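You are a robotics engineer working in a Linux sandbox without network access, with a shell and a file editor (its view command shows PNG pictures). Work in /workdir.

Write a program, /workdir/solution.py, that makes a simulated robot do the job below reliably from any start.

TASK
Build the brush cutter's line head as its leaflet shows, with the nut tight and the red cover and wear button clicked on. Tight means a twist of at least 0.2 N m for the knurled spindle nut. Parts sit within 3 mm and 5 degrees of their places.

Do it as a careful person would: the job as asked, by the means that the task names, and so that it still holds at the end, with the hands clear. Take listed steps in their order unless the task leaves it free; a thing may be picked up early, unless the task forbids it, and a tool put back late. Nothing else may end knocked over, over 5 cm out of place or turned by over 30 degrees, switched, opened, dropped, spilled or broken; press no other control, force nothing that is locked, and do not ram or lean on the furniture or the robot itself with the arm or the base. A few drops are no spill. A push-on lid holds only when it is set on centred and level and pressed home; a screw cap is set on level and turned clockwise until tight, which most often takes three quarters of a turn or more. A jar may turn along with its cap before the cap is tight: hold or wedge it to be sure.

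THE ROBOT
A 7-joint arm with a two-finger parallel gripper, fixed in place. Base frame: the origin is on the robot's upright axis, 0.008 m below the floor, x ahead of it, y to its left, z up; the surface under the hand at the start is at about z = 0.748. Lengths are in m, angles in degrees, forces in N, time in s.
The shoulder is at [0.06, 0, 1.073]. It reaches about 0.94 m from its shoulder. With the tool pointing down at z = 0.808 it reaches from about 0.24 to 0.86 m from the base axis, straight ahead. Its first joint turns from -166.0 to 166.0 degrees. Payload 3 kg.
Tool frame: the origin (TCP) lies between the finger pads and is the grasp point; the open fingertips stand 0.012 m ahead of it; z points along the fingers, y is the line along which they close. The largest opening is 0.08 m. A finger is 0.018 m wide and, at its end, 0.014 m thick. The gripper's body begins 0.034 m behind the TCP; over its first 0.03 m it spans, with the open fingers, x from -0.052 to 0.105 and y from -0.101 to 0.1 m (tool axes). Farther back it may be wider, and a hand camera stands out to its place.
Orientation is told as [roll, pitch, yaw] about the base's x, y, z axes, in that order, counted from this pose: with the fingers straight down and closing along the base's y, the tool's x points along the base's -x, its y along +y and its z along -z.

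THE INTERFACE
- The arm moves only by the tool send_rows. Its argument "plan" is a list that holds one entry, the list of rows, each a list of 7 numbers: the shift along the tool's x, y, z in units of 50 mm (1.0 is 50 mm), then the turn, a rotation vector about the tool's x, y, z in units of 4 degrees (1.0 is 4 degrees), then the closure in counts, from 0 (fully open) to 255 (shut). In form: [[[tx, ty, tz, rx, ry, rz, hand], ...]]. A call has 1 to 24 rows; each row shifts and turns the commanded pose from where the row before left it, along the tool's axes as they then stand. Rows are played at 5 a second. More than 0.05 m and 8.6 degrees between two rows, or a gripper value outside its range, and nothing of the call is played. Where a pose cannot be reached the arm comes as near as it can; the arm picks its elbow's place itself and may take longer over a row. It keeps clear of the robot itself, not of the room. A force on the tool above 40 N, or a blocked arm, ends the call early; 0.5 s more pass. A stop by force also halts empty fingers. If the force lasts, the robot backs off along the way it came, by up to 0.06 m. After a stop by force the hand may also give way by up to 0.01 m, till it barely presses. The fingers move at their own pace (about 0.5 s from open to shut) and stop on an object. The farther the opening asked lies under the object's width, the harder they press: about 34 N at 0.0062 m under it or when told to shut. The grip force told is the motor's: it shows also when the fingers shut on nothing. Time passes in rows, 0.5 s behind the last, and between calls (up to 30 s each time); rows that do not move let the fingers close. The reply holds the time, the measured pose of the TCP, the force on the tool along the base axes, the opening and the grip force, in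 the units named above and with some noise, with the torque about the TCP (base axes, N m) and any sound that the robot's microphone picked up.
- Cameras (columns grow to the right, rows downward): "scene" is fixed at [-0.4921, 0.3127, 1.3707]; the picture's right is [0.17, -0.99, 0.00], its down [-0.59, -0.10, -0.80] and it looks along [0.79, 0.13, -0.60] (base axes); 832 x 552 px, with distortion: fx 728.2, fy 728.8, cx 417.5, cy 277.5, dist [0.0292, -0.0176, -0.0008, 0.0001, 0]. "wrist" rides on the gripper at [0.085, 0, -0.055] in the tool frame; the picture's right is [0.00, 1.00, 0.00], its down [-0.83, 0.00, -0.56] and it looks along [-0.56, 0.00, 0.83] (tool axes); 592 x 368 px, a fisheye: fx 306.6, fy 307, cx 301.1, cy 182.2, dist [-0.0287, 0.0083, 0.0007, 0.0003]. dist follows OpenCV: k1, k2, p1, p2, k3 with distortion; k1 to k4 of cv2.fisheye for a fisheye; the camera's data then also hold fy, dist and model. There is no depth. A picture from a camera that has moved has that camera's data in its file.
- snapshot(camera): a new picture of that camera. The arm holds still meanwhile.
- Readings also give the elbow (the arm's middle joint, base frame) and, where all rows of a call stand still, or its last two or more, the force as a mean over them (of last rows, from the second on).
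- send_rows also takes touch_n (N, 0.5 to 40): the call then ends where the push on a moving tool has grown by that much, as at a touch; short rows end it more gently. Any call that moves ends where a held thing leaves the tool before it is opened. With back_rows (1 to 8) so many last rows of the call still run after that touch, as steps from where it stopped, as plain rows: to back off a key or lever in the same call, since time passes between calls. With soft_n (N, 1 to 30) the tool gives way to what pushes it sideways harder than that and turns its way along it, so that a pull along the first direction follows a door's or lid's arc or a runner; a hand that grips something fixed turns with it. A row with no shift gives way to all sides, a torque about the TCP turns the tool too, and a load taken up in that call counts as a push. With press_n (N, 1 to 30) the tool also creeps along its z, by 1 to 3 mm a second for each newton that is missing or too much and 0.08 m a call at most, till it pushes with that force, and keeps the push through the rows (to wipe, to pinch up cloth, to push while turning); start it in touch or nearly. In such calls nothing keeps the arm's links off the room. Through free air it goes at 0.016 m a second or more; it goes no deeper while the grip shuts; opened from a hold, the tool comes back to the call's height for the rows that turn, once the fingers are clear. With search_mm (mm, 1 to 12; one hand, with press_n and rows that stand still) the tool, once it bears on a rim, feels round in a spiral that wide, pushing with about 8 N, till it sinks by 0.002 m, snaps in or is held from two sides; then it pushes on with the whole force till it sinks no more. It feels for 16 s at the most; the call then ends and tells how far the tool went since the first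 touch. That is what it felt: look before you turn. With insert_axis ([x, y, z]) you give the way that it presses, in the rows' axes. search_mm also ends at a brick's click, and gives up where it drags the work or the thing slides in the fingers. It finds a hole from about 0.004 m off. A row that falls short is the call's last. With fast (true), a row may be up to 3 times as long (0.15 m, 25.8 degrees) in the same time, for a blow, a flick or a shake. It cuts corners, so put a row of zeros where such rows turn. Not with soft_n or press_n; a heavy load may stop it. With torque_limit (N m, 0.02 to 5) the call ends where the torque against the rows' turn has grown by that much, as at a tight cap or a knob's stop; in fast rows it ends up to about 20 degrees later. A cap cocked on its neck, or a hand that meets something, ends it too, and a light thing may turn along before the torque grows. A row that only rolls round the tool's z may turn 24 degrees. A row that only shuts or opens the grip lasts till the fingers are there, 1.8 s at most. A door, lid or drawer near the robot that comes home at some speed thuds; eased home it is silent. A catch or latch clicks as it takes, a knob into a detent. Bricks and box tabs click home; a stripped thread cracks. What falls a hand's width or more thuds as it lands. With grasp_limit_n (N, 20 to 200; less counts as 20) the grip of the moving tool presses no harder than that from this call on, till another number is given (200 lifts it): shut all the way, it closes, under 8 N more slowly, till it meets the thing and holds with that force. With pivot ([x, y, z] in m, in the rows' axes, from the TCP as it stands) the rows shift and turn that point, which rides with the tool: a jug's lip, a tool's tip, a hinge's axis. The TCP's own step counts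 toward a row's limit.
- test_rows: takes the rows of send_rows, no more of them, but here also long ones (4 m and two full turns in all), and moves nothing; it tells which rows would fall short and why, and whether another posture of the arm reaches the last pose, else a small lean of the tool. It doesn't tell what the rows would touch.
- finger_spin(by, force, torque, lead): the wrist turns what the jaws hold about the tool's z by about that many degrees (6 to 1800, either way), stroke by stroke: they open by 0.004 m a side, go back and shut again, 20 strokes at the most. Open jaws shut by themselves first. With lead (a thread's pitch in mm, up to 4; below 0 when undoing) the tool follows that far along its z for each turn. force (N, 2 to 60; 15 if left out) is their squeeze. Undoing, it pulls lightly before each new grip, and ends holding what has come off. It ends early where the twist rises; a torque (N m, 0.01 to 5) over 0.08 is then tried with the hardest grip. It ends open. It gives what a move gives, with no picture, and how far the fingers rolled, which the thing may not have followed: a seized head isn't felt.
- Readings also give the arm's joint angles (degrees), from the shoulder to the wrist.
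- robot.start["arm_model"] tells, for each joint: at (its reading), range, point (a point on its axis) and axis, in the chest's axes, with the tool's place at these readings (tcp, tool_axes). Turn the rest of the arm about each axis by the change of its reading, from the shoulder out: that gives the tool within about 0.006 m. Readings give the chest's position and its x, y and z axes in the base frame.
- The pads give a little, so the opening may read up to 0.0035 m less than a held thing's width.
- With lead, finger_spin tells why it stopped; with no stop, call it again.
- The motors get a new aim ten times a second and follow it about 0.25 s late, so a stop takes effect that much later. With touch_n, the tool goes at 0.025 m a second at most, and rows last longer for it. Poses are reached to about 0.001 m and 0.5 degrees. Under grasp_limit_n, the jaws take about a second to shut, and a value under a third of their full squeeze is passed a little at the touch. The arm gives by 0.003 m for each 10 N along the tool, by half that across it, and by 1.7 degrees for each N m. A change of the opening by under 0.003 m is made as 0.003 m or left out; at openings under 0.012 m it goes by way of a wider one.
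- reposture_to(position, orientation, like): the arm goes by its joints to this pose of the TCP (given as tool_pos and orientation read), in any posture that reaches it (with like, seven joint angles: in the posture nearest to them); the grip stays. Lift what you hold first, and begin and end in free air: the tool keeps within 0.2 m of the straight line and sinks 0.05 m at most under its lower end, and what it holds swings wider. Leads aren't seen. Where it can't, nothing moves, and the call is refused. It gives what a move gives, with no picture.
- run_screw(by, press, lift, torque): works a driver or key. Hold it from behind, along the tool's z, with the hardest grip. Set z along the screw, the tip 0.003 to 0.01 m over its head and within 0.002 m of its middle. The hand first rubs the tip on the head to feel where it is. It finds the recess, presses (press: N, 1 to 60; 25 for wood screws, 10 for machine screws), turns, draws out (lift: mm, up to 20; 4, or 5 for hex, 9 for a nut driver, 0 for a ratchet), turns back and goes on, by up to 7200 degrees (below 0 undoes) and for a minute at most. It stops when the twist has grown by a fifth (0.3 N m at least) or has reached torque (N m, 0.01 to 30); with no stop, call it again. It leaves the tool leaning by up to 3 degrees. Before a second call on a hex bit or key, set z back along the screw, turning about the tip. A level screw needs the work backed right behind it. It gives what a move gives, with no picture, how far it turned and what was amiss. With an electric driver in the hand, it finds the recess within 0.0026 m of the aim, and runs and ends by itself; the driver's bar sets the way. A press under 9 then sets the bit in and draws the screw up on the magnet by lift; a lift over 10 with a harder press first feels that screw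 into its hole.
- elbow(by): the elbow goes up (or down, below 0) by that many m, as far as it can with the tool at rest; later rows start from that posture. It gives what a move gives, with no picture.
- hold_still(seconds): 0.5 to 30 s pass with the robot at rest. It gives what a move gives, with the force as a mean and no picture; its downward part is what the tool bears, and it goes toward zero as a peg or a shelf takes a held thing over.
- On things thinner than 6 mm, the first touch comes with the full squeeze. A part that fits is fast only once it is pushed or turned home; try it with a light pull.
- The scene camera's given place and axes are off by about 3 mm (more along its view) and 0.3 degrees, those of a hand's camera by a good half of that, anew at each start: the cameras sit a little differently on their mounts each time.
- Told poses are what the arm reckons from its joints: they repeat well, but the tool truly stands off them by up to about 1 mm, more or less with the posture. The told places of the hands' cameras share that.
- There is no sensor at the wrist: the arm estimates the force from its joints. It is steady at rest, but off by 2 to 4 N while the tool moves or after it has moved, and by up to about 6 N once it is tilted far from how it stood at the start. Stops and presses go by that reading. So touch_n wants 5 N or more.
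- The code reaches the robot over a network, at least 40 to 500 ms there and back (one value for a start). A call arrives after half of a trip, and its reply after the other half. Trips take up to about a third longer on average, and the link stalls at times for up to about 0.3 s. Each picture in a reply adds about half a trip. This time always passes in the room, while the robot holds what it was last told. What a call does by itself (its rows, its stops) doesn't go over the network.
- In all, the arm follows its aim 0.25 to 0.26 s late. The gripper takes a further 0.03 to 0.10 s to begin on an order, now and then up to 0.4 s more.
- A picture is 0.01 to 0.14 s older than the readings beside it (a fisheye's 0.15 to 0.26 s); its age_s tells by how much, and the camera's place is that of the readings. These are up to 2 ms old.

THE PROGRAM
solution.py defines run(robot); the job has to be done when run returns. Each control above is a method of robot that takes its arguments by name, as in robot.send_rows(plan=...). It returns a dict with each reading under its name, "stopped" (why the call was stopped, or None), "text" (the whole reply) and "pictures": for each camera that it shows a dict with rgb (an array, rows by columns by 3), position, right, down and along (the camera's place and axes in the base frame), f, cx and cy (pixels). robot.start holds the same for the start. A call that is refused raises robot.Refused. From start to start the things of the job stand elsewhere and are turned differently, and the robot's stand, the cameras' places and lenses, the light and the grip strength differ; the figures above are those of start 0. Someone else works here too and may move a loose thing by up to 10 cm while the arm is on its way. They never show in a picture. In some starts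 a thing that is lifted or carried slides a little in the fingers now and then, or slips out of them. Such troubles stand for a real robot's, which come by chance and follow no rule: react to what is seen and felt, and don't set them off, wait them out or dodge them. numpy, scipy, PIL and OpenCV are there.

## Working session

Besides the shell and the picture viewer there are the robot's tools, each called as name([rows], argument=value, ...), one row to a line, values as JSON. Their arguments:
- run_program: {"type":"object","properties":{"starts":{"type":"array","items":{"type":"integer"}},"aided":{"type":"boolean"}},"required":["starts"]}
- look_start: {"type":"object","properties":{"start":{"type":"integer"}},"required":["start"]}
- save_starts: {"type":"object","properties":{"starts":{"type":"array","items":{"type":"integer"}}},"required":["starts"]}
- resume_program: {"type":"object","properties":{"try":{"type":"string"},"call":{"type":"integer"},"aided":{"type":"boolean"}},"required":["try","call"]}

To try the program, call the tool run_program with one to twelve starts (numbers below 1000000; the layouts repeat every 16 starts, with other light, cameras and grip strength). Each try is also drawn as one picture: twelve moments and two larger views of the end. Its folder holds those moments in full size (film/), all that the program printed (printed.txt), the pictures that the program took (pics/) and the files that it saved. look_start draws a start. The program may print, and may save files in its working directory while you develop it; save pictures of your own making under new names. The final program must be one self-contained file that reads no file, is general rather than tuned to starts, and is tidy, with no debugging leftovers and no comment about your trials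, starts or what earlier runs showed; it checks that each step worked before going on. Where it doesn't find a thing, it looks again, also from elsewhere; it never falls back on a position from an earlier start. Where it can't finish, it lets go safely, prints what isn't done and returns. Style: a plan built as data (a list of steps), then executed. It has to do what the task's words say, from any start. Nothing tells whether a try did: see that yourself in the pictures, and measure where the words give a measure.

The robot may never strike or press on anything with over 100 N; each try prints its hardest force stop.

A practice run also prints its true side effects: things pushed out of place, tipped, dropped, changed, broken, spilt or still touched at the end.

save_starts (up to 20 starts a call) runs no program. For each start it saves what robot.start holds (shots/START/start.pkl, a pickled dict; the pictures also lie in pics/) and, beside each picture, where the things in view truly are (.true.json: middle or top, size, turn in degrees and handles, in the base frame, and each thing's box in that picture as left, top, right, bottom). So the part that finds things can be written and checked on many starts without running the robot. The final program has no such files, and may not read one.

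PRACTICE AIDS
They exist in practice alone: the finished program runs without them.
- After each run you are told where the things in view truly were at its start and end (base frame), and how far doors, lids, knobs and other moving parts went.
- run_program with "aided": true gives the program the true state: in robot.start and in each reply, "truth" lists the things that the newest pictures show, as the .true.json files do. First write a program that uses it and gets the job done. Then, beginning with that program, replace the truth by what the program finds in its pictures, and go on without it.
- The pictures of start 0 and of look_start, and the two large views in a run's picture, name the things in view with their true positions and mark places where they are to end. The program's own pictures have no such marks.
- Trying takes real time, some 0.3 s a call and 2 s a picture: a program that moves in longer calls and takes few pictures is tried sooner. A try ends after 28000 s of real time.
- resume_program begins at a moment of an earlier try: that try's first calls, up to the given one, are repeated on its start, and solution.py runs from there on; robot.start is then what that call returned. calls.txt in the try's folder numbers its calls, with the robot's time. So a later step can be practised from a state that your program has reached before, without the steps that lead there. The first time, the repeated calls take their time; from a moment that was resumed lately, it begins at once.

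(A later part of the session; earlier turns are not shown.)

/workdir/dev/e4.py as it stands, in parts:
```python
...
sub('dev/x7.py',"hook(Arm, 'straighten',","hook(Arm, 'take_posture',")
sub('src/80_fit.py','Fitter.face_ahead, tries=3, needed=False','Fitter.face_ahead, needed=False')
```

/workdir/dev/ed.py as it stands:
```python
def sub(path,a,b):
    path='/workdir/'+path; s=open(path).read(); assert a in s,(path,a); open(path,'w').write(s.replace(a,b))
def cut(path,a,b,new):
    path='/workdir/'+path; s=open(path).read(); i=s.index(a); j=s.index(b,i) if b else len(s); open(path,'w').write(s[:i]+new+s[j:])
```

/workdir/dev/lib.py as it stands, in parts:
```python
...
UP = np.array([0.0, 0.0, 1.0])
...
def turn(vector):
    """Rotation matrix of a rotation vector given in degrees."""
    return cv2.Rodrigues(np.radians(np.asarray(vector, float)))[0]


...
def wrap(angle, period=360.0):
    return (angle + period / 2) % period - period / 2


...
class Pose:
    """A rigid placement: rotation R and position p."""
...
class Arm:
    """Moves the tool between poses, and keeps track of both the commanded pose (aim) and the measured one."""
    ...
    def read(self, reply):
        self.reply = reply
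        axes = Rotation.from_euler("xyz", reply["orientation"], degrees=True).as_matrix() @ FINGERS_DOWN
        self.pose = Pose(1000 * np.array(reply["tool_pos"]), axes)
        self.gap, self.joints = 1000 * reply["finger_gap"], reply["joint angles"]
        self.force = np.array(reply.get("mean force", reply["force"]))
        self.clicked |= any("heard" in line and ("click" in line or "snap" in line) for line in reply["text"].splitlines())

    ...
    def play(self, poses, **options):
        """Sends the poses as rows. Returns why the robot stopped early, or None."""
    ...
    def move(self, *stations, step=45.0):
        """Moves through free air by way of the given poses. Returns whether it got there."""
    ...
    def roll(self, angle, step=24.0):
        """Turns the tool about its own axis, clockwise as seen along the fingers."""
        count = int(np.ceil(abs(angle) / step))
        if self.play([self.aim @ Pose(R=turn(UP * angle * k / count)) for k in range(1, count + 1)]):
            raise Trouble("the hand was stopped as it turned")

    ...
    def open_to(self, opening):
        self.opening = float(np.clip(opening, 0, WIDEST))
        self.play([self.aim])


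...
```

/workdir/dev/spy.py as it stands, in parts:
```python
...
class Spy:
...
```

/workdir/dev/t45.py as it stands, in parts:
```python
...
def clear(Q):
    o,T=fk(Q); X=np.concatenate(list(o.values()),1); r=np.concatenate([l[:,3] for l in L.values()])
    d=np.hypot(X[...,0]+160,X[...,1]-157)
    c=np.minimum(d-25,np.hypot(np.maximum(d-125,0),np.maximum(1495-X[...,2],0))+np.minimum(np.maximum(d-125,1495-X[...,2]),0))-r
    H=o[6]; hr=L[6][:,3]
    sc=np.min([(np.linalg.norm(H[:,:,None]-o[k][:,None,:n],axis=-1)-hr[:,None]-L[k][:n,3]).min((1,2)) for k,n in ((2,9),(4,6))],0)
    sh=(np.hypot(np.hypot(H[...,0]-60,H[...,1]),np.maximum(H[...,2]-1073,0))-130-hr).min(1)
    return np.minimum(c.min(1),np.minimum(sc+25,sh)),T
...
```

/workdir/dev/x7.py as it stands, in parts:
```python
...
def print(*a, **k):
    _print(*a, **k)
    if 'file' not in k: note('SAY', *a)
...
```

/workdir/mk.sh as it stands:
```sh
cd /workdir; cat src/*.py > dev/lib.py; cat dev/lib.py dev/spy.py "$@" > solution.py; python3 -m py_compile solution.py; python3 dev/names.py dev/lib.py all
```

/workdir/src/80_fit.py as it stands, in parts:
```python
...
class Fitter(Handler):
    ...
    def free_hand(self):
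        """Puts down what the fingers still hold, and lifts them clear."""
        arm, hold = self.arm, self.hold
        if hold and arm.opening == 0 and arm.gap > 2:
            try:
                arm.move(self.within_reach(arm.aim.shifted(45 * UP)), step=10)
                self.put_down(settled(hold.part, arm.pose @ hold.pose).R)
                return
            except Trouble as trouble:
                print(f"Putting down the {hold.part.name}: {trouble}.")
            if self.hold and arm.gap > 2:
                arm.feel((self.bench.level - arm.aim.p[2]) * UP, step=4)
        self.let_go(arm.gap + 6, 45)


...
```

run_program(starts=[5068,916941,8782,222831,814368,229137,177106,917987,177764,78629,332086,211751], aided=true)

```text
start 5068: the program ran to its end; ended at 714 s after 380 calls; force stops 0; side effects: none; picture: runs/069_start5068/film.png
truly, at the start (base frame, m): grass cup middle [0.642, 0.193, 0.755], turned -175.0 degrees; drive plate middle [0.622, 0.463, 0.755], turned 57.0 degrees; spool housing middle [0.43, 0.491, 0.767], turned -35.0 degrees; line eyelet middle [0.401, 0.356, 0.758], turned 152.0 degrees; line eyelet middle [0.292, 0.382, 0.758], turned -53.0 degrees; bump spring middle [0.559, 0.085, 0.759], turned -128.0 degrees; wound line spool middle [0.49, 0.36, 0.768], turned -67.0 degrees; bump knob middle [0.469, 0.227, 0.763], turned 125.0 degrees; knurled spindle nut middle [0.591, 0.603, 0.76], turned 23.0 degrees; spool cover middle [0.762, 0.112, 0.759], turned 112.0 degrees; wear button middle [0.685, -0.014, 0.756], turned 122.0 degrees
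truly, at the end (base frame, m): spool housing middle [0.613, 0.313, 0.832], turned -47.0 degrees; line eyelet middle [0.584, 0.345, 0.84], turned -48.0 degrees; bump knob middle [0.614, 0.313, 0.86], turned 128.0 degrees; spool cover middle [0.613, 0.313, 0.854], turned 134.0 degrees; wear button middle [0.614, 0.313, 0.875], turned 125.0 degrees; line head leaflet middle [0.85, 0.47, 0.882], turned -46.0 degrees
The line head is built.

start 916941: the program ran to its end; ended at 689 s after 384 calls; force stops 0; side effects: none; picture: runs/069_start916941/film.png
truly, at the start (base frame, m): grass cup middle [0.073, 0.468, 0.737], turned -60.0 degrees; drive plate middle [-0.047, 0.426, 0.737], turned -156.0 degrees; spool housing middle [0.258, 0.442, 0.749], turned 175.0 degrees; line eyelet middle [-0.071, 0.658, 0.741], turned -172.0 degrees; line eyelet middle [-0.005, 0.507, 0.741], turned 16.0 degrees; bump spring middle [0.529, 0.543, 0.742], turned -18.0 degrees; wound line spool middle [0.476, 0.445, 0.75], turned -87.0 degrees; bump knob middle [0.071, 0.633, 0.745], turned 139.0 degrees; knurled spindle nut middle [0.367, 0.505, 0.742], turned 157.0 degrees; spool cover middle [0.395, 0.655, 0.741], turned 70.0 degrees; wear button middle [0.114, 0.544, 0.739], turned -10.0 degrees
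truly, at the end (base frame, m): spool housing middle [0.227, 0.585, 0.814], turned -180.0 degrees; line eyelet middle [0.183, 0.585, 0.822], turned -180.0 degrees; line eyelet middle [0.271, 0.585, 0.822], turned 0.0 degrees; bump knob middle [0.227, 0.586, 0.842], turned 108.0 degrees; spool cover middle [0.227, 0.585, 0.836], turned 80.0 degrees; wear button middle [0.227, 0.586, 0.858], turned -1.0 degrees; line head leaflet middle [0.173, 0.839, 0.864], turned 1.0 degrees
The line head is built.

start 8782: the program ran to its end; ended at 888 s after 435 calls; force stops 0; side effects: none; picture: runs/069_start8782/film.png
truly, at the start (base frame, m): grass cup middle [0.314, 0.611, 0.755], turned 76.0 degrees; drive plate middle [0.067, 0.78, 0.754], turned 105.0 degrees; spool housing middle [0.061, 0.635, 0.766], turned -175.0 degrees; line eyelet middle [0.044, 0.547, 0.758], turned -54.0 degrees; line eyelet middle [0.405, 0.723, 0.758], turned -50.0 degrees; bump spring middle [0.184, 0.536, 0.759], turned 98.0 degrees; wound line spool middle [0.41, 0.646, 0.768], turned -77.0 degrees; bump knob middle [0.399, 0.506, 0.762], turned 24.0 degrees; knurled spindle nut middle [0.152, 0.746, 0.76], turned 114.0 degrees; spool cover middle [0.562, 0.668, 0.759], turned 40.0 degrees; wear button middle [0.384, 0.84, 0.756], turned -176.0 degrees
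truly, at the end (base frame, m): spool housing middle [0.265, 0.709, 0.832], turned -175.0 degrees; line eyelet middle [0.22, 0.706, 0.839], turned 5.0 degrees; line eyelet middle [0.309, 0.714, 0.839], turned 5.0 degrees; bump knob middle [0.265, 0.71, 0.859], turned 38.0 degrees; spool cover middle [0.265, 0.709, 0.854], turned 64.0 degrees; wear button middle [0.265, 0.71, 0.875], turned 77.0 degrees; line head leaflet middle [0.304, 0.984, 0.881], turned 6.0 degrees
The line head is built.

start 222831: the program ran to its end; ended at 714 s after 383 calls; force stops 0; side effects: none; picture: runs/069_start222831/film.png
truly, at the start (base frame, m): grass cup middle [0.563, 0.302, 0.754], turned -138.0 degrees; drive plate middle [0.487, 0.279, 0.754], turned 126.0 degrees; spool housing middle [0.514, 0.468, 0.766], turned -20.0 degrees; line eyelet middle [0.615, 0.169, 0.757], turned 53.0 degrees; line eyelet middle [0.563, 0.605, 0.757], turned -68.0 degrees; bump spring middle [0.799, 0.151, 0.758], turned -29.0 degrees; wound line spool middle [0.764, 0.253, 0.767], turned 44.0 degrees; bump knob middle [0.462, 0.356, 0.762], turned -122.0 degrees; knurled spindle nut middle [0.329, 0.428, 0.759], turned -21.0 degrees; spool cover middle [0.738, 0.057, 0.758], turned 60.0 degrees; wear button middle [0.593, 0.395, 0.755], turned -72.0 degrees
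truly, at the end (base frame, m): spool housing middle [0.654, 0.34, 0.831], turned -47.0 degrees; line eyelet middle [0.625, 0.372, 0.838], turned 133.0 degrees; line eyelet middle [0.684, 0.308, 0.839], turned -47.0 degrees; bump knob middle [0.655, 0.341, 0.859], turned -129.0 degrees; spool cover middle [0.654, 0.34, 0.853], turned 92.0 degrees; wear button middle [0.655, 0.341, 0.874], turned 11.0 degrees; line head leaflet middle [0.827, 0.496, 0.881], turned -39.0 degrees
The line head is built.

start 814368: the program ran to its end; ended at 747 s after 400 calls; force stops 0; side effects: none; picture: runs/069_start814368/film.png
truly, at the start (base frame, m): grass cup middle [0.237, 0.379, 0.747], turned 17.0 degrees; drive plate middle [-0.03, 0.656, 0.747], turned 68.0 degrees; spool housing middle [0.019, 0.451, 0.759], turned 132.0 degrees; line eyelet middle [0.388, 0.59, 0.751], turned 94.0 degrees; bump spring middle [0.432, 0.426, 0.752], turned -51.0 degrees; wound line spool middle [0.354, 0.468, 0.76], turned -177.0 degrees; bump knob middle [0.53, 0.341, 0.755], turned 105.0 degrees; knurled spindle nut middle [0.146, 0.406, 0.752], turned -153.0 degrees; spool cover middle [0.499, 0.516, 0.751], turned -31.0 degrees; wear button middle [0.098, 0.597, 0.749], turned -59.0 degrees; base gasket middle [0.634, 0.343, 0.757], turned -7.0 degrees; copper head gasket middle [0.723, 0.333, 0.757], turned -7.0 degrees; cylinder head middle [0.664, 0.471, 0.755], turned -7.0 degrees
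truly, at the end (base frame, m): spool housing middle [0.24, 0.51, 0.824], turned 172.0 degrees; line eyelet middle [0.196, 0.517, 0.832], turned -9.0 degrees; line eyelet middle [0.284, 0.504, 0.832], turned -8.0 degrees; bump knob middle [0.241, 0.511, 0.852], turned 139.0 degrees; spool cover middle [0.24, 0.51, 0.847], turned -8.0 degrees; wear button middle [0.241, 0.511, 0.868], turned -76.0 degrees; line head leaflet middle [0.344, 0.768, 0.874], turned -5.0 degrees
truly, parts that move: door lever turns from 0 (shut) to 40 (open) degrees: -0 at the start, -0 to -0 on the way, -0 at the end
The line head is built.

start 229137: the program ran to its end; ended at 814 s after 386 calls; force stops 0; side effects: none; picture: runs/069_start229137/film.png
truly, at the start (base frame, m): grass cup middle [0.359, 0.21, 0.737], turned 140.0 degrees; drive plate middle [0.312, 0.525, 0.737], turned 10.0 degrees; spool housing middle [0.448, 0.439, 0.749], turned -27.0 degrees; line eyelet middle [0.38, 0.509, 0.74], turned -26.0 degrees; line eyelet middle [0.474, 0.187, 0.74], turned -139.0 degrees; bump spring middle [0.548, 0.022, 0.741], turned 152.0 degrees; wound line spool middle [0.599, 0.132, 0.75], turned -33.0 degrees; bump knob middle [0.688, 0.033, 0.745], turned 11.0 degrees; knurled spindle nut middle [0.254, 0.298, 0.742], turned 54.0 degrees; spool cover middle [0.775, 0.141, 0.741], turned -144.0 degrees; wear button middle [0.553, 0.407, 0.738], turned -36.0 degrees; line head leaflet middle [0.682, 0.486, 0.863], turned -40.0 degrees
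truly, at the end (base frame, m): spool housing middle [0.497, 0.279, 0.814], turned -41.0 degrees; line eyelet middle [0.464, 0.308, 0.821], turned 138.0 degrees; bump knob middle [0.497, 0.279, 0.842], turned 39.0 degrees; spool cover middle [0.497, 0.279, 0.836], turned -126.0 degrees; wear button middle [0.497, 0.279, 0.857], turned -38.0 degrees; line head leaflet middle [0.682, 0.486, 0.863], turned -40.0 degrees
The line head is built.

start 177106: the program ran to its end; ended at 684 s after 405 calls; force stops 0; side effects: none; picture: runs/069_start177106/film.png
truly, at the start (base frame, m): grass cup middle [0.35, 0.378, 0.738], turned 124.0 degrees; drive plate middle [0.121, 0.699, 0.738], turned 139.0 degrees; spool housing middle [0.049, 0.5, 0.75], turned -21.0 degrees; line eyelet middle [0.167, 0.621, 0.741], turned 43.0 degrees; line eyelet middle [0.158, 0.491, 0.741], turned 3.0 degrees; bump spring middle [0.465, 0.534, 0.742], turned -39.0 degrees; wound line spool middle [0.355, 0.491, 0.751], turned -135.0 degrees; bump knob middle [0.232, 0.489, 0.746], turned 21.0 degrees; knurled spindle nut middle [0.263, 0.415, 0.743], turned -14.0 degrees; spool cover middle [0.62, 0.584, 0.742], turned 160.0 degrees; wear button middle [0.509, 0.467, 0.739], turned 28.0 degrees
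truly, at the end (base frame, m): spool housing middle [0.326, 0.578, 0.815], turned 0.0 degrees; line eyelet middle [0.282, 0.578, 0.822], turned 0.0 degrees; line eyelet middle [0.37, 0.579, 0.822], turned 0.0 degrees; bump knob middle [0.326, 0.579, 0.842], turned 20.0 degrees; spool cover middle [0.326, 0.578, 0.837], turned 179.0 degrees; wear button middle [0.326, 0.579, 0.858], turned 47.0 degrees; line head leaflet middle [0.408, 0.812, 0.864], turned -8.0 degrees
Trying to keep the line spool in reach: it slipped out of the fingers.
The line head is built.

start 917987: the program ran to its end; ended at 750 s after 429 calls; force stops 0; side effects: none; picture: runs/069_start917987/film.png
truly, at the start (base frame, m): grass cup middle [0.448, 0.401, 0.738], turned 44.0 degrees; drive plate middle [0.387, 0.232, 0.737], turned 156.0 degrees; spool housing middle [0.278, 0.398, 0.749], turned -118.0 degrees; line eyelet middle [0.639, 0.415, 0.741], turned -159.0 degrees; line eyelet middle [0.482, 0.707, 0.741], turned 128.0 degrees; bump spring middle [0.645, 0.325, 0.742], turned -160.0 degrees; wound line spool middle [0.485, 0.261, 0.751], turned -108.0 degrees; bump knob middle [0.571, 0.105, 0.745], turned -52.0 degrees; knurled spindle nut middle [0.409, 0.577, 0.743], turned -12.0 degrees; spool cover middle [0.77, 0.16, 0.742], turned -34.0 degrees; wear button middle [0.658, 0.255, 0.739], turned 159.0 degrees; base gasket middle [0.747, -0.015, 0.747], turned -41.0 degrees
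truly, at the end (base frame, m): spool housing middle [0.516, 0.344, 0.815], turned 141.0 degrees; line eyelet middle [0.481, 0.373, 0.822], turned 141.0 degrees; bump knob middle [0.515, 0.345, 0.842], turned -23.0 degrees; spool cover middle [0.516, 0.344, 0.837], turned 5.0 degrees; wear button middle [0.515, 0.345, 0.858], turned 179.0 degrees; line head leaflet middle [0.743, 0.503, 0.864], turned -44.0 degrees
The line head is built.

start 177764: the program ran to its end; ended at 877 s after 484 calls; force stops 0; side effects: none; picture: runs/069_start177764/film.png
truly, at the start (base frame, m): grass cup middle [0.487, 0.174, 0.741], turned -179.0 degrees; drive plate middle [0.279, 0.356, 0.741], turned -85.0 degrees; spool housing middle [0.412, 0.446, 0.753], turned -104.0 degrees; line eyelet middle [0.527, 0.474, 0.744], turned -59.0 degrees; line eyelet middle [0.471, 0.551, 0.744], turned 159.0 degrees; bump spring middle [0.426, 0.293, 0.745], turned 97.0 degrees; wound line spool middle [0.613, 0.164, 0.754], turned 66.0 degrees; bump knob middle [0.737, 0.279, 0.749], turned -157.0 degrees; knurled spindle nut middle [0.437, 0.602, 0.746], turned 138.0 degrees; spool cover middle [0.83, 0.17, 0.745], turned -158.0 degrees; wear button middle [0.505, 0.273, 0.742], turned 122.0 degrees
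truly, at the end (base frame, m): spool housing middle [0.564, 0.314, 0.818], turned 141.0 degrees; line eyelet middle [0.53, 0.341, 0.825], turned -40.0 degrees; line eyelet middle [0.599, 0.286, 0.825], turned 141.0 degrees; bump knob middle [0.564, 0.315, 0.846], turned 72.0 degrees; spool cover middle [0.564, 0.314, 0.84], turned -140.0 degrees; wear button middle [0.564, 0.315, 0.861], turned 113.0 degrees; line head leaflet middle [0.784, 0.479, 0.867], turned -42.0 degrees
truly, parts that move: door lever turns from 0 (shut) to 40 (open) degrees: -0 at the start, -0 to -0 on the way, -0 at the end
Trying to fit the line spool: it slipped out of the fingers.
Putting down the line spool: the hand is held up over the bench.
Trying to fit the bump knob: it slipped out of the fingers.
Trying to fit the spool cover: it slipped out of the fingers.
The line head is built.

start 78629: the program ran to its end; ended at 644 s after 386 calls; force stops 0; side effects: none; picture: runs/069_start78629/film.png
truly, at the start (base frame, m): grass cup middle [0.341, 0.344, 0.738], turned 157.0 degrees; drive plate middle [0.5, 0.57, 0.737], turned 41.0 degrees; spool housing middle [0.432, 0.403, 0.749], turned -137.0 degrees; line eyelet middle [0.68, 0.122, 0.741], turned 82.0 degrees; line eyelet middle [0.517, 0.195, 0.741], turned 62.0 degrees; bump spring middle [0.633, -0.025, 0.742], turned 108.0 degrees; wound line spool middle [0.596, 0.148, 0.751], turned -146.0 degrees; bump knob middle [0.443, 0.152, 0.745], turned 146.0 degrees; knurled spindle nut middle [0.455, 0.291, 0.743], turned -145.0 degrees; spool cover middle [0.719, 0.021, 0.742], turned -151.0 degrees; wear button middle [0.662, 0.205, 0.739], turned 73.0 degrees
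truly, at the end (base frame, m): spool housing middle [0.56, 0.252, 0.815], turned 134.0 degrees; line eyelet middle [0.591, 0.22, 0.822], turned 134.0 degrees; line eyelet middle [0.529, 0.283, 0.822], turned 134.0 degrees; bump knob middle [0.561, 0.253, 0.842], turned 150.0 degrees; spool cover middle [0.56, 0.252, 0.837], turned -127.0 degrees; wear button middle [0.561, 0.253, 0.858], turned -24.0 degrees; line head leaflet middle [0.751, 0.449, 0.864], turned -52.0 degrees
The line head is built.

start 332086: the program ran to its end; ended at 674 s after 392 calls; force stops 0; side effects: none; picture: runs/069_start332086/film.png
truly, at the start (base frame, m): grass cup middle [0.455, 0.18, 0.74], turned -143.0 degrees; drive plate middle [0.416, 0.334, 0.74], turned -23.0 degrees; spool housing middle [0.481, 0.438, 0.752], turned -162.0 degrees; line eyelet middle [0.752, 0.313, 0.743], turned -114.0 degrees; line eyelet middle [0.312, 0.395, 0.743], turned -73.0 degrees; bump spring middle [0.524, 0.145, 0.744], turned 103.0 degrees; wound line spool middle [0.747, 0.166, 0.753], turned 137.0 degrees; bump knob middle [0.568, 0.094, 0.748], turned -38.0 degrees; knurled spindle nut middle [0.568, 0.376, 0.745], turned -171.0 degrees; spool cover middle [0.78, 0.024, 0.744], turned -149.0 degrees; wear button middle [0.498, 0.261, 0.741], turned -36.0 degrees
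truly, at the end (base frame, m): spool housing middle [0.602, 0.265, 0.817], turned 131.0 degrees; line eyelet middle [0.631, 0.232, 0.824], turned 131.0 degrees; line eyelet middle [0.573, 0.299, 0.824], turned -49.0 degrees; bump knob middle [0.603, 0.265, 0.844], turned -18.0 degrees; spool cover middle [0.602, 0.265, 0.839], turned -119.0 degrees; wear button middle [0.603, 0.265, 0.86], turned -46.0 degrees; line head leaflet middle [0.797, 0.476, 0.866], turned -55.0 degrees
The line head is built.

start 211751: the program ran to its end; ended at 676 s after 391 calls; force stops 0; side effects: none; picture: runs/069_start211751/film.png
truly, at the start (base frame, m): grass cup middle [0.236, 0.441, 0.739], turned -87.0 degrees; drive plate middle [0.408, 0.353, 0.739], turned 54.0 degrees; spool housing middle [0.392, 0.535, 0.751], turned -57.0 degrees; line eyelet middle [0.286, 0.49, 0.743], turned 169.0 degrees; line eyelet middle [0.572, 0.274, 0.743], turned -164.0 degrees; bump spring middle [0.445, 0.428, 0.744], turned -139.0 degrees; wound line spool middle [0.686, 0.169, 0.752], turned 161.0 degrees; bump knob middle [0.654, 0.293, 0.747], turned -34.0 degrees; knurled spindle nut middle [0.479, 0.596, 0.744], turned -113.0 degrees; spool cover middle [0.792, 0.235, 0.743], turned -30.0 degrees; wear button middle [0.703, 0.374, 0.741], turned 103.0 degrees
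truly, at the end (base frame, m): spool housing middle [0.554, 0.388, 0.816], turned -39.0 degrees; line eyelet middle [0.52, 0.416, 0.824], turned 140.0 degrees; bump knob middle [0.554, 0.388, 0.844], turned -3.0 degrees; spool cover middle [0.554, 0.388, 0.839], turned -10.0 degrees; wear button middle [0.554, 0.388, 0.86], turned -46.0 degrees; line head leaflet middle [0.726, 0.58, 0.866], turned -39.0 degrees
The line head is built.
```

```bash
cd /workdir; python3 dev/sum.py 069
```

```text
5068: cup pla nut/l12 hou nut T0.41 eye p2 eye spr spo kno cov but
8782: cup pla eye/l12 cov/l12 but/l-12 hou nut T0.36 eye eye spr spo kno cov but
78629: cup p2 pla p3 eye/l12 hou nut T0.47 eye eye p2 spr spo kno cov but
177106: cup p2 pla p2 spo !it slipped out of the! S U:spo[ 67. -168. 20.] tilt 0 pic 34 cov/l12 hou nut T0.32 eye eye p3 spr spo kno cov but
177764: cup pla but/l12 hou slid1.7 nut T0.47 eye eye spr spo !it slipped out of the! !the hand is held up ov! S U:spo[132. -84. 19.] tilt 0 pic 65 spo kno !it slipped out of the! S U:kno[172. -9. 14.] tilt 180 pic 77 kno/t180/l33 kno/t99/l33 kno/t99/l33 kno cov !it slipped out of the! S U:cov[205. 28. 10.] tilt 0 pic 94 cov but
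211751: cup pla hou S U:hou[-211. -57. 18.] tilt 0 pic 37 hou nut T0.25 eye p3 eye p3 spr p2 spo kno cov but
222831: cup pla but/l12 hou nut T0.45 eye eye spr spo kno cov but
229137: cup pla eye hou p2 nut T0.40 p2 eye eye spr spo kno cov but
332086: cup pla eye hou nut T0.22 eye p2 eye eye spr slid1.9 spo kno cov but
814368: cup pla eye eye/l38 hou nut T0.51 eye eye p2 spr spo kno cov but
916941: cup S U:cup[-150. -177. 6.] tilt 0 pic 27 cup pla hou nut T0.28 p2 eye eye spr p2 spo kno cov but
917987: cup pla pla p5 eye eye/l12 spo hou nut T0.21 p2 eye eye spr spo kno cov but
```

```bash
cd /workdir; grep -A14 'SAY Trying to fit the line spool' runs/069_start177764/log.txt | grep -v test_rows | sed 's/ J \[[^]]*\]//' | cut -c1-170; grep -B1 'SAY Trying to fit the line spool' runs/069_start177764/log.txt | head -1 | cut -c1-200; python3 - <<'E'
import glob,re,numpy as np
np.set_printoptions(precision=2,suppress=True,linewidth=200)
A=[];G=[];N=[]
for r in sorted(glob.glob('runs/06[7-9]*/log.txt')+glob.glob('runs/055*/log.txt')+glob.glob('runs/048*/log.txt')):
    L=open(r).read().split('\n')
    for i,l in enumerate(L):
        if l.startswith('  twist'):
            S=L[i-35:i]+L[i+1:i+3]
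            A.append([float(re.search(r'Tz (\S+)',x)[1]) for x in S]); G.append(float(re.search(r' g \S+ (\d+)',L[i-1])[1])); N.append(r[5:-8])
A=np.array(A); B=A-A[:,2:12].mean(1,keepdims=True)
print(B.mean(0)); print(B.std(0)); m=B[:,17:35].mean(1); print(np.sort(m)); print(np.corrcoef(m,G)[0,1])
for k in np.argsort(m)[:3]: print(N[k],G[k],A[k])
E
```

```text
SAY Trying to fit the line spool: it slipped out of the fingers.
#298 550s  plan=6 [613.6, 163.2, 864.5] [0.0, 0.0, 50.2] F [-0.9, 2.9, -0.7] Tz 0.09 g 0.0 31
#300 553s  plan=10 [607.8, 148.0, 820.0] [0.1, 0.1, 10.3] F [-1.1, 1.5, -0.7] Tz 0.06 g 0.0 30
#301 556s  plan=8 touch_n=6 [608.0, 148.5, 789.6] [0.1, 0.1, 10.2] F [0.2, 0.0, 0.3] Tz 0.18 g 0.0 30
#302 558s  plan=19 touch_n=5 [608.6, 148.7, 785.1] [0.1, 0.1, 10.2] F [0.6, 0.9, 1.2] Tz 0.13 g 0.0 30 stopped in row 8: touch
#303 559s  plan=1 touch_n=8 [607.5, 148.8, 785.1] [0.1, 0.1, 10.2] F [1.0, 1.5, 0.3] Tz 0.08 g 0.0 30
#304 561s  plan=15 touch_n=7 [608.0, 148.9, 785.2] [0.1, 0.1, 10.2] F [1.4, 2.1, 0.6] Tz 0.08 g 0.0 31 stopped in row 5: touch
#305 562s  plan=1 touch_n=10 [608.0, 148.9, 785.2] [0.1, 0.1, 10.2] F [1.5, 2.1, 0.7] Tz 0.08 g 0.0 31
#306 563s  plan=15 touch_n=9 [608.3, 148.9, 785.2] [0.1, 0.1, 10.2] F [1.1, 2.3, 0.1] Tz 0.04 g 0.0 30 stopped in row 5: touch
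SAY Putting down the line spool: the hand is held up over the bench.
#307 565s  plan=1 [607.4, 148.6, 785.0] [0.1, 0.1, 10.2] F [1.3, 2.3, -0.7] Tz 0.07 g 6.1 0
#308 566s  plan=4 [608.0, 148.2, 830.3] [0.1, 0.1, 10.2] F [0.3, 2.9, -1.0] Tz 0.07 g 6.1 0
SEARCH line spool
#309 570s  plan=13 [569.2, 203.1, 903.3] [0.2, -0.1, -54.8] F [1.2, 0.5, -0.2] Tz 0.05 g 6.1 0
#297 548s  plan=5 [613.3, 163.0, 818.9] [0.0, 0.0, 50.1] F [0.3, 1.9, -2.2] Tz -0.06 g 24.1 0 J [40, 30, -22, 120, 21, 33, -48] stopped in row 5: the held thing left the tool; the commanded pose is no
[-0.   -0.01 -0.    0.01  0.   -0.   -0.01  0.    0.02  0.   -0.   -0.01  0.01  0.28  0.28  0.26  0.24  0.22  0.2   0.21  0.2   0.16  0.16  0.14  0.14  0.18  0.18  0.23  0.25  0.28  0.24  0.24  0.21
  0.2   0.19  0.09  0.23]
[0.08 0.07 0.08 0.06 0.06 0.07 0.06 0.06 0.08 0.08 0.07 0.07 0.09 0.13 0.15 0.17 0.16 0.14 0.13 0.13 0.15 0.15 0.14 0.14 0.12 0.15 0.17 0.15 0.13 0.16 0.17 0.17 0.15 0.13 0.13 0.15 0.17]
[0.04 0.08 0.08 0.09 0.1  0.12 0.12 0.13 0.14 0.14 0.16 0.16 0.16 0.16 0.16 0.18 0.18 0.18 0.18 0.18 0.18 0.18 0.19 0.19 0.19 0.19 0.19 0.2  0.2  0.2  0.21 0.21 0.21 0.21 0.21 0.21 0.21 0.23 0.23
 0.23 0.23 0.23 0.23 0.24 0.24 0.25 0.25 0.25 0.26 0.26 0.26 0.26 0.28 0.28 0.3  0.3  0.32 0.32 0.38]
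0.3199356280442341
067_start230459 35.0 [ 0.01  0.   -0.02  0.01 -0.02 -0.09 -0.11 -0.06 -0.06 -0.02 -0.03 -0.01 -0.03  0.14  0.06  0.04 -0.01 -0.07 -0.13 -0.15  0.    0.23  0.24  0.24  0.11  0.12  0.1   0.03 -0.02 -0.08 -0.04 -0.11 -0.14
 -0.18 -0.13 -0.27 -0.09]
067_start16953 38.0 [-0.02 -0.04 -0.06 -0.02 -0.03  0.1   0.06  0.   -0.04  0.05  0.01  0.06  0.06  0.23  0.08  0.04 -0.02 -0.09 -0.15 -0.2  -0.04  0.06  0.31  0.34  0.28  0.31  0.25  0.14  0.21  0.21  0.1   0.12  0.06
 -0.15 -0.15 -0.33  0.13]
069_start917987 35.0 [-0.05  0.04 -0.14  0.04  0.03 -0.03  0.01  0.16  0.25 -0.04 -0.11 -0.15  0.02  0.26  0.17  0.16  0.25  0.27  0.16  0.05  0.   -0.14 -0.01  0.1   0.01  0.17  0.16  0.12  0.05  0.15  0.05  0.11  0.05
  0.05  0.11 -0.07  0.14]
```

```bash
cd /workdir; grep -B1 -A3 '  twist' runs/067_start230459/log.txt | cut -c1-150; cat > dev/x20.py <<'E'
def run(robot):
    s=Spy(robot); a=Arm(s); a.opening=0
    for lim in (0.3,0.5,0.7,1.0):
        for held in (0,32):
            a.open_to(32); a.roll(-30); a.open_to(held); y=a.pose.yaw
            st=a.play([a.aim @ Pose(R=turn(UP*3*k)) for k in range(1,13)], torque_limit=lim)
            print(lim, 'open' if held else 'grip', round(wrap(a.pose.yaw-y),1), a.reply['ft_torque'][2], st and st[:60])
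    a.open_to(32); a.roll(-60)
    r=s.finger_spin(by=90, force=30, torque=0.3, lead=1.25); print(r['text'].split('\n')[-3:])
E
sh mk.sh dev/x20.py
```

```text
#236 505s  plan=1 [257.3, 529.3, 825.2] [0.0, 0.1, 141.9] F [-0.4, -0.9, 1.1] Tz -0.13 g 24.6 35 J [69, 26, 1, 124, -1, 30, -72]
  twist 0.25
#237 507s  plan=1 [257.3, 529.3, 825.2] [0.0, 0.1, 141.7] F [0.1, 0.0, 0.9] Tz -0.27 g 24.6 35 J [69, 26, 1, 124, -1, 30, -72]
#238 509s  plan=8 [257.4, 529.1, 825.3] [0.0, -0.1, -30.3] F [-0.8, -0.9, -0.3] Tz -0.09 g 25.0 35 J [101, 30, -30, 123, 27, 34, 82]
#239 510s  plan=1 [257.4, 529.2, 825.4] [0.0, -0.1, -30.3] F [-1.0, -0.7, -0.4] Tz -0.1 g 32.0 0 J [101, 30, -30, 123, 27, 34, 82]
unused local seat in press_home
```

resume_program(try="067_start230459", call=236, aided=true)

```text
start 230459: the program ran to its end; ended at 582 s after 35 calls; force stops 0; side effects: none; picture: runs/070_start230459/film.png
truly, at the start (base frame, m): grass cup middle [0.126, 0.637, 0.744], turned -66.0 degrees; drive plate middle [-0.015, 0.721, 0.744], turned -175.0 degrees; spool housing middle [0.093, 0.477, 0.756], turned -26.0 degrees; line eyelet middle [0.239, 0.461, 0.747], turned -93.0 degrees; line eyelet middle [0.044, 0.771, 0.747], turned 128.0 degrees; bump spring middle [0.37, 0.498, 0.748], turned -51.0 degrees; wound line spool middle [0.452, 0.627, 0.757], turned 119.0 degrees; bump knob middle [0.405, 0.39, 0.752], turned -128.0 degrees; knurled spindle nut middle [0.083, 0.38, 0.749], turned 27.0 degrees; spool cover middle [0.525, 0.5, 0.748], turned -173.0 degrees; wear button middle [0.324, 0.41, 0.745], turned 124.0 degrees
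truly, at the end (base frame, m): spool housing middle [0.257, 0.529, 0.821], turned 3.0 degrees; bump spring middle [0.37, 0.498, 0.748], turned -51.0 degrees; wound line spool middle [0.452, 0.627, 0.757], turned 119.0 degrees; bump knob middle [0.405, 0.39, 0.752], turned -128.0 degrees; knurled spindle nut middle [0.258, 0.529, 0.817], turned 4.0 degrees; spool cover middle [0.525, 0.5, 0.748], turned -173.0 degrees; wear button middle [0.324, 0.41, 0.745], turned 124.0 degrees; line head leaflet middle [0.295, 0.808, 0.87], turned -2.0 degrees; cylinder head middle [0.683, 0.54, 0.752], turned 0.0 degrees
truly, parts that move: door lever turns from 0 (shut) to 40 (open) degrees: -0 at the start, -0 to -0 on the way, -0 at the end
0.3 grip -4.3 -0.31 stopped in row 3: the torque grew by the amount asked; the c
0.3 open -36.1 0.05 None
0.5 grip -36.0 0.02 None
0.5 open -36.0 0.03 None
0.7 grip -36.0 -0.12 None
0.7 open -35.7 -0.09 None
1.0 grip -35.4 0.03 None
1.0 open -36.0 -0.09 None
['fingers rolled: 17.0', 'strokes: 2', 'stopped: the twist at the wrist rose to the torque asked for']
```

```bash
cd /workdir; cat > dev/x20.py <<'E'
def run(robot):
    s=Spy(robot); a=Arm(s); a.opening=0; home=a.pose
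    for step,n in ((24,6),(4,20)):
      for held,lims in ((32,(0.1,0.15,0.2,0.3)),(0,(0.3,0.4,0.5,0.6,0.8))):
        out=[]
        for lim in lims:
            k=0
            for rep in range(4):
                a.open_to(32); a.move(home); a.open_to(held)
                k+=bool(a.play([a.aim @ Pose(R=turn(UP*step*k)) for k in range(1,n+1)], torque_limit=lim))
            out.append((lim,k))
        print(step,'open' if held else 'grip',out)
E
sh mk.sh dev/x20.py
```

```text
unused local seat in press_home
```

resume_program(try="067_start230459", call=236, aided=true)

```text
start 230459: the program ran to its end; ended at 1174 s after 288 calls; force stops 0; side effects: line head nut is still touched; picture: runs/071_start230459/film.png
truly, at the start (base frame, m): grass cup middle [0.126, 0.637, 0.744], turned -66.0 degrees; drive plate middle [-0.015, 0.721, 0.744], turned -175.0 degrees; spool housing middle [0.093, 0.477, 0.756], turned -26.0 degrees; line eyelet middle [0.239, 0.461, 0.747], turned -93.0 degrees; line eyelet middle [0.044, 0.771, 0.747], turned 128.0 degrees; bump spring middle [0.37, 0.498, 0.748], turned -51.0 degrees; wound line spool middle [0.452, 0.627, 0.757], turned 119.0 degrees; bump knob middle [0.405, 0.39, 0.752], turned -128.0 degrees; knurled spindle nut middle [0.083, 0.38, 0.749], turned 27.0 degrees; spool cover middle [0.525, 0.5, 0.748], turned -173.0 degrees; wear button middle [0.324, 0.41, 0.745], turned 124.0 degrees
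truly, at the end (base frame, m): spool housing middle [0.257, 0.529, 0.821], turned 2.0 degrees; line eyelet middle [0.098, 0.589, 0.747], turned -132.0 degrees; line eyelet middle [0.017, 0.608, 0.747], turned 164.0 degrees; bump spring middle [0.37, 0.498, 0.748], turned -51.0 degrees; wound line spool middle [0.452, 0.627, 0.757], turned 119.0 degrees; bump knob middle [0.405, 0.39, 0.752], turned -128.0 degrees; knurled spindle nut middle [0.258, 0.529, 0.817], turned 0.0 degrees; spool cover middle [0.525, 0.5, 0.748], turned -173.0 degrees; wear button middle [0.324, 0.41, 0.745], turned 124.0 degrees; line head leaflet middle [0.295, 0.808, 0.87], turned -2.0 degrees; cylinder head middle [0.683, 0.54, 0.752], turned 0.0 degrees; base gasket middle [0.668, 0.41, 0.753], turned 0.0 degrees
24 open [(0.1, 3), (0.15, 3), (0.2, 1), (0.3, 0)]
24 grip [(0.3, 4), (0.4, 4), (0.5, 2), (0.6, 1), (0.8, 0)]
4 open [(0.1, 1), (0.15, 2), (0.2, 1), (0.3, 0)]
4 grip [(0.3, 4), (0.4, 4), (0.5, 3), (0.6, 0), (0.8, 0)]
```

```bash
cd /workdir/dev; cat > e6.py <<'E'
from ed import *
p='src/80_fit.py'
sub(p,'''        """Puts down what the fingers still hold, and lifts them clear."""
        arm, hold = self.arm, self.hold
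''','''        """Lets the fingers come to rest, puts down what they still hold, and lifts them clear."""
        arm, hold = self.arm, self.hold
        arm.play([arm.aim] * 2)
''')
E
python3 e6.py; cd ..; sh mk.sh dev/x7.py; cat src/*.py > solution.py; cp solution.py dev/final_v2.py; wc solution.py; grep -n -i -E 'truth|open\(|pickle|debug|TODO|trial|start [0-9]' solution.py; grep -n 'print(' solution.py; awk 'length>150' solution.py | wc -l
```

```text
unused local seat in press_home
 1713 10164 85147 solution.py
1636:                print(f"Putting down the {hold.part.name}: {trouble}.")
1694:        print(f"Trying to {step.words}: {trouble}.")
1713:    print(f"Not done: {', '.join(step.words for step in plan if step.needed)}." if plan else "The line head is built.")
1
```

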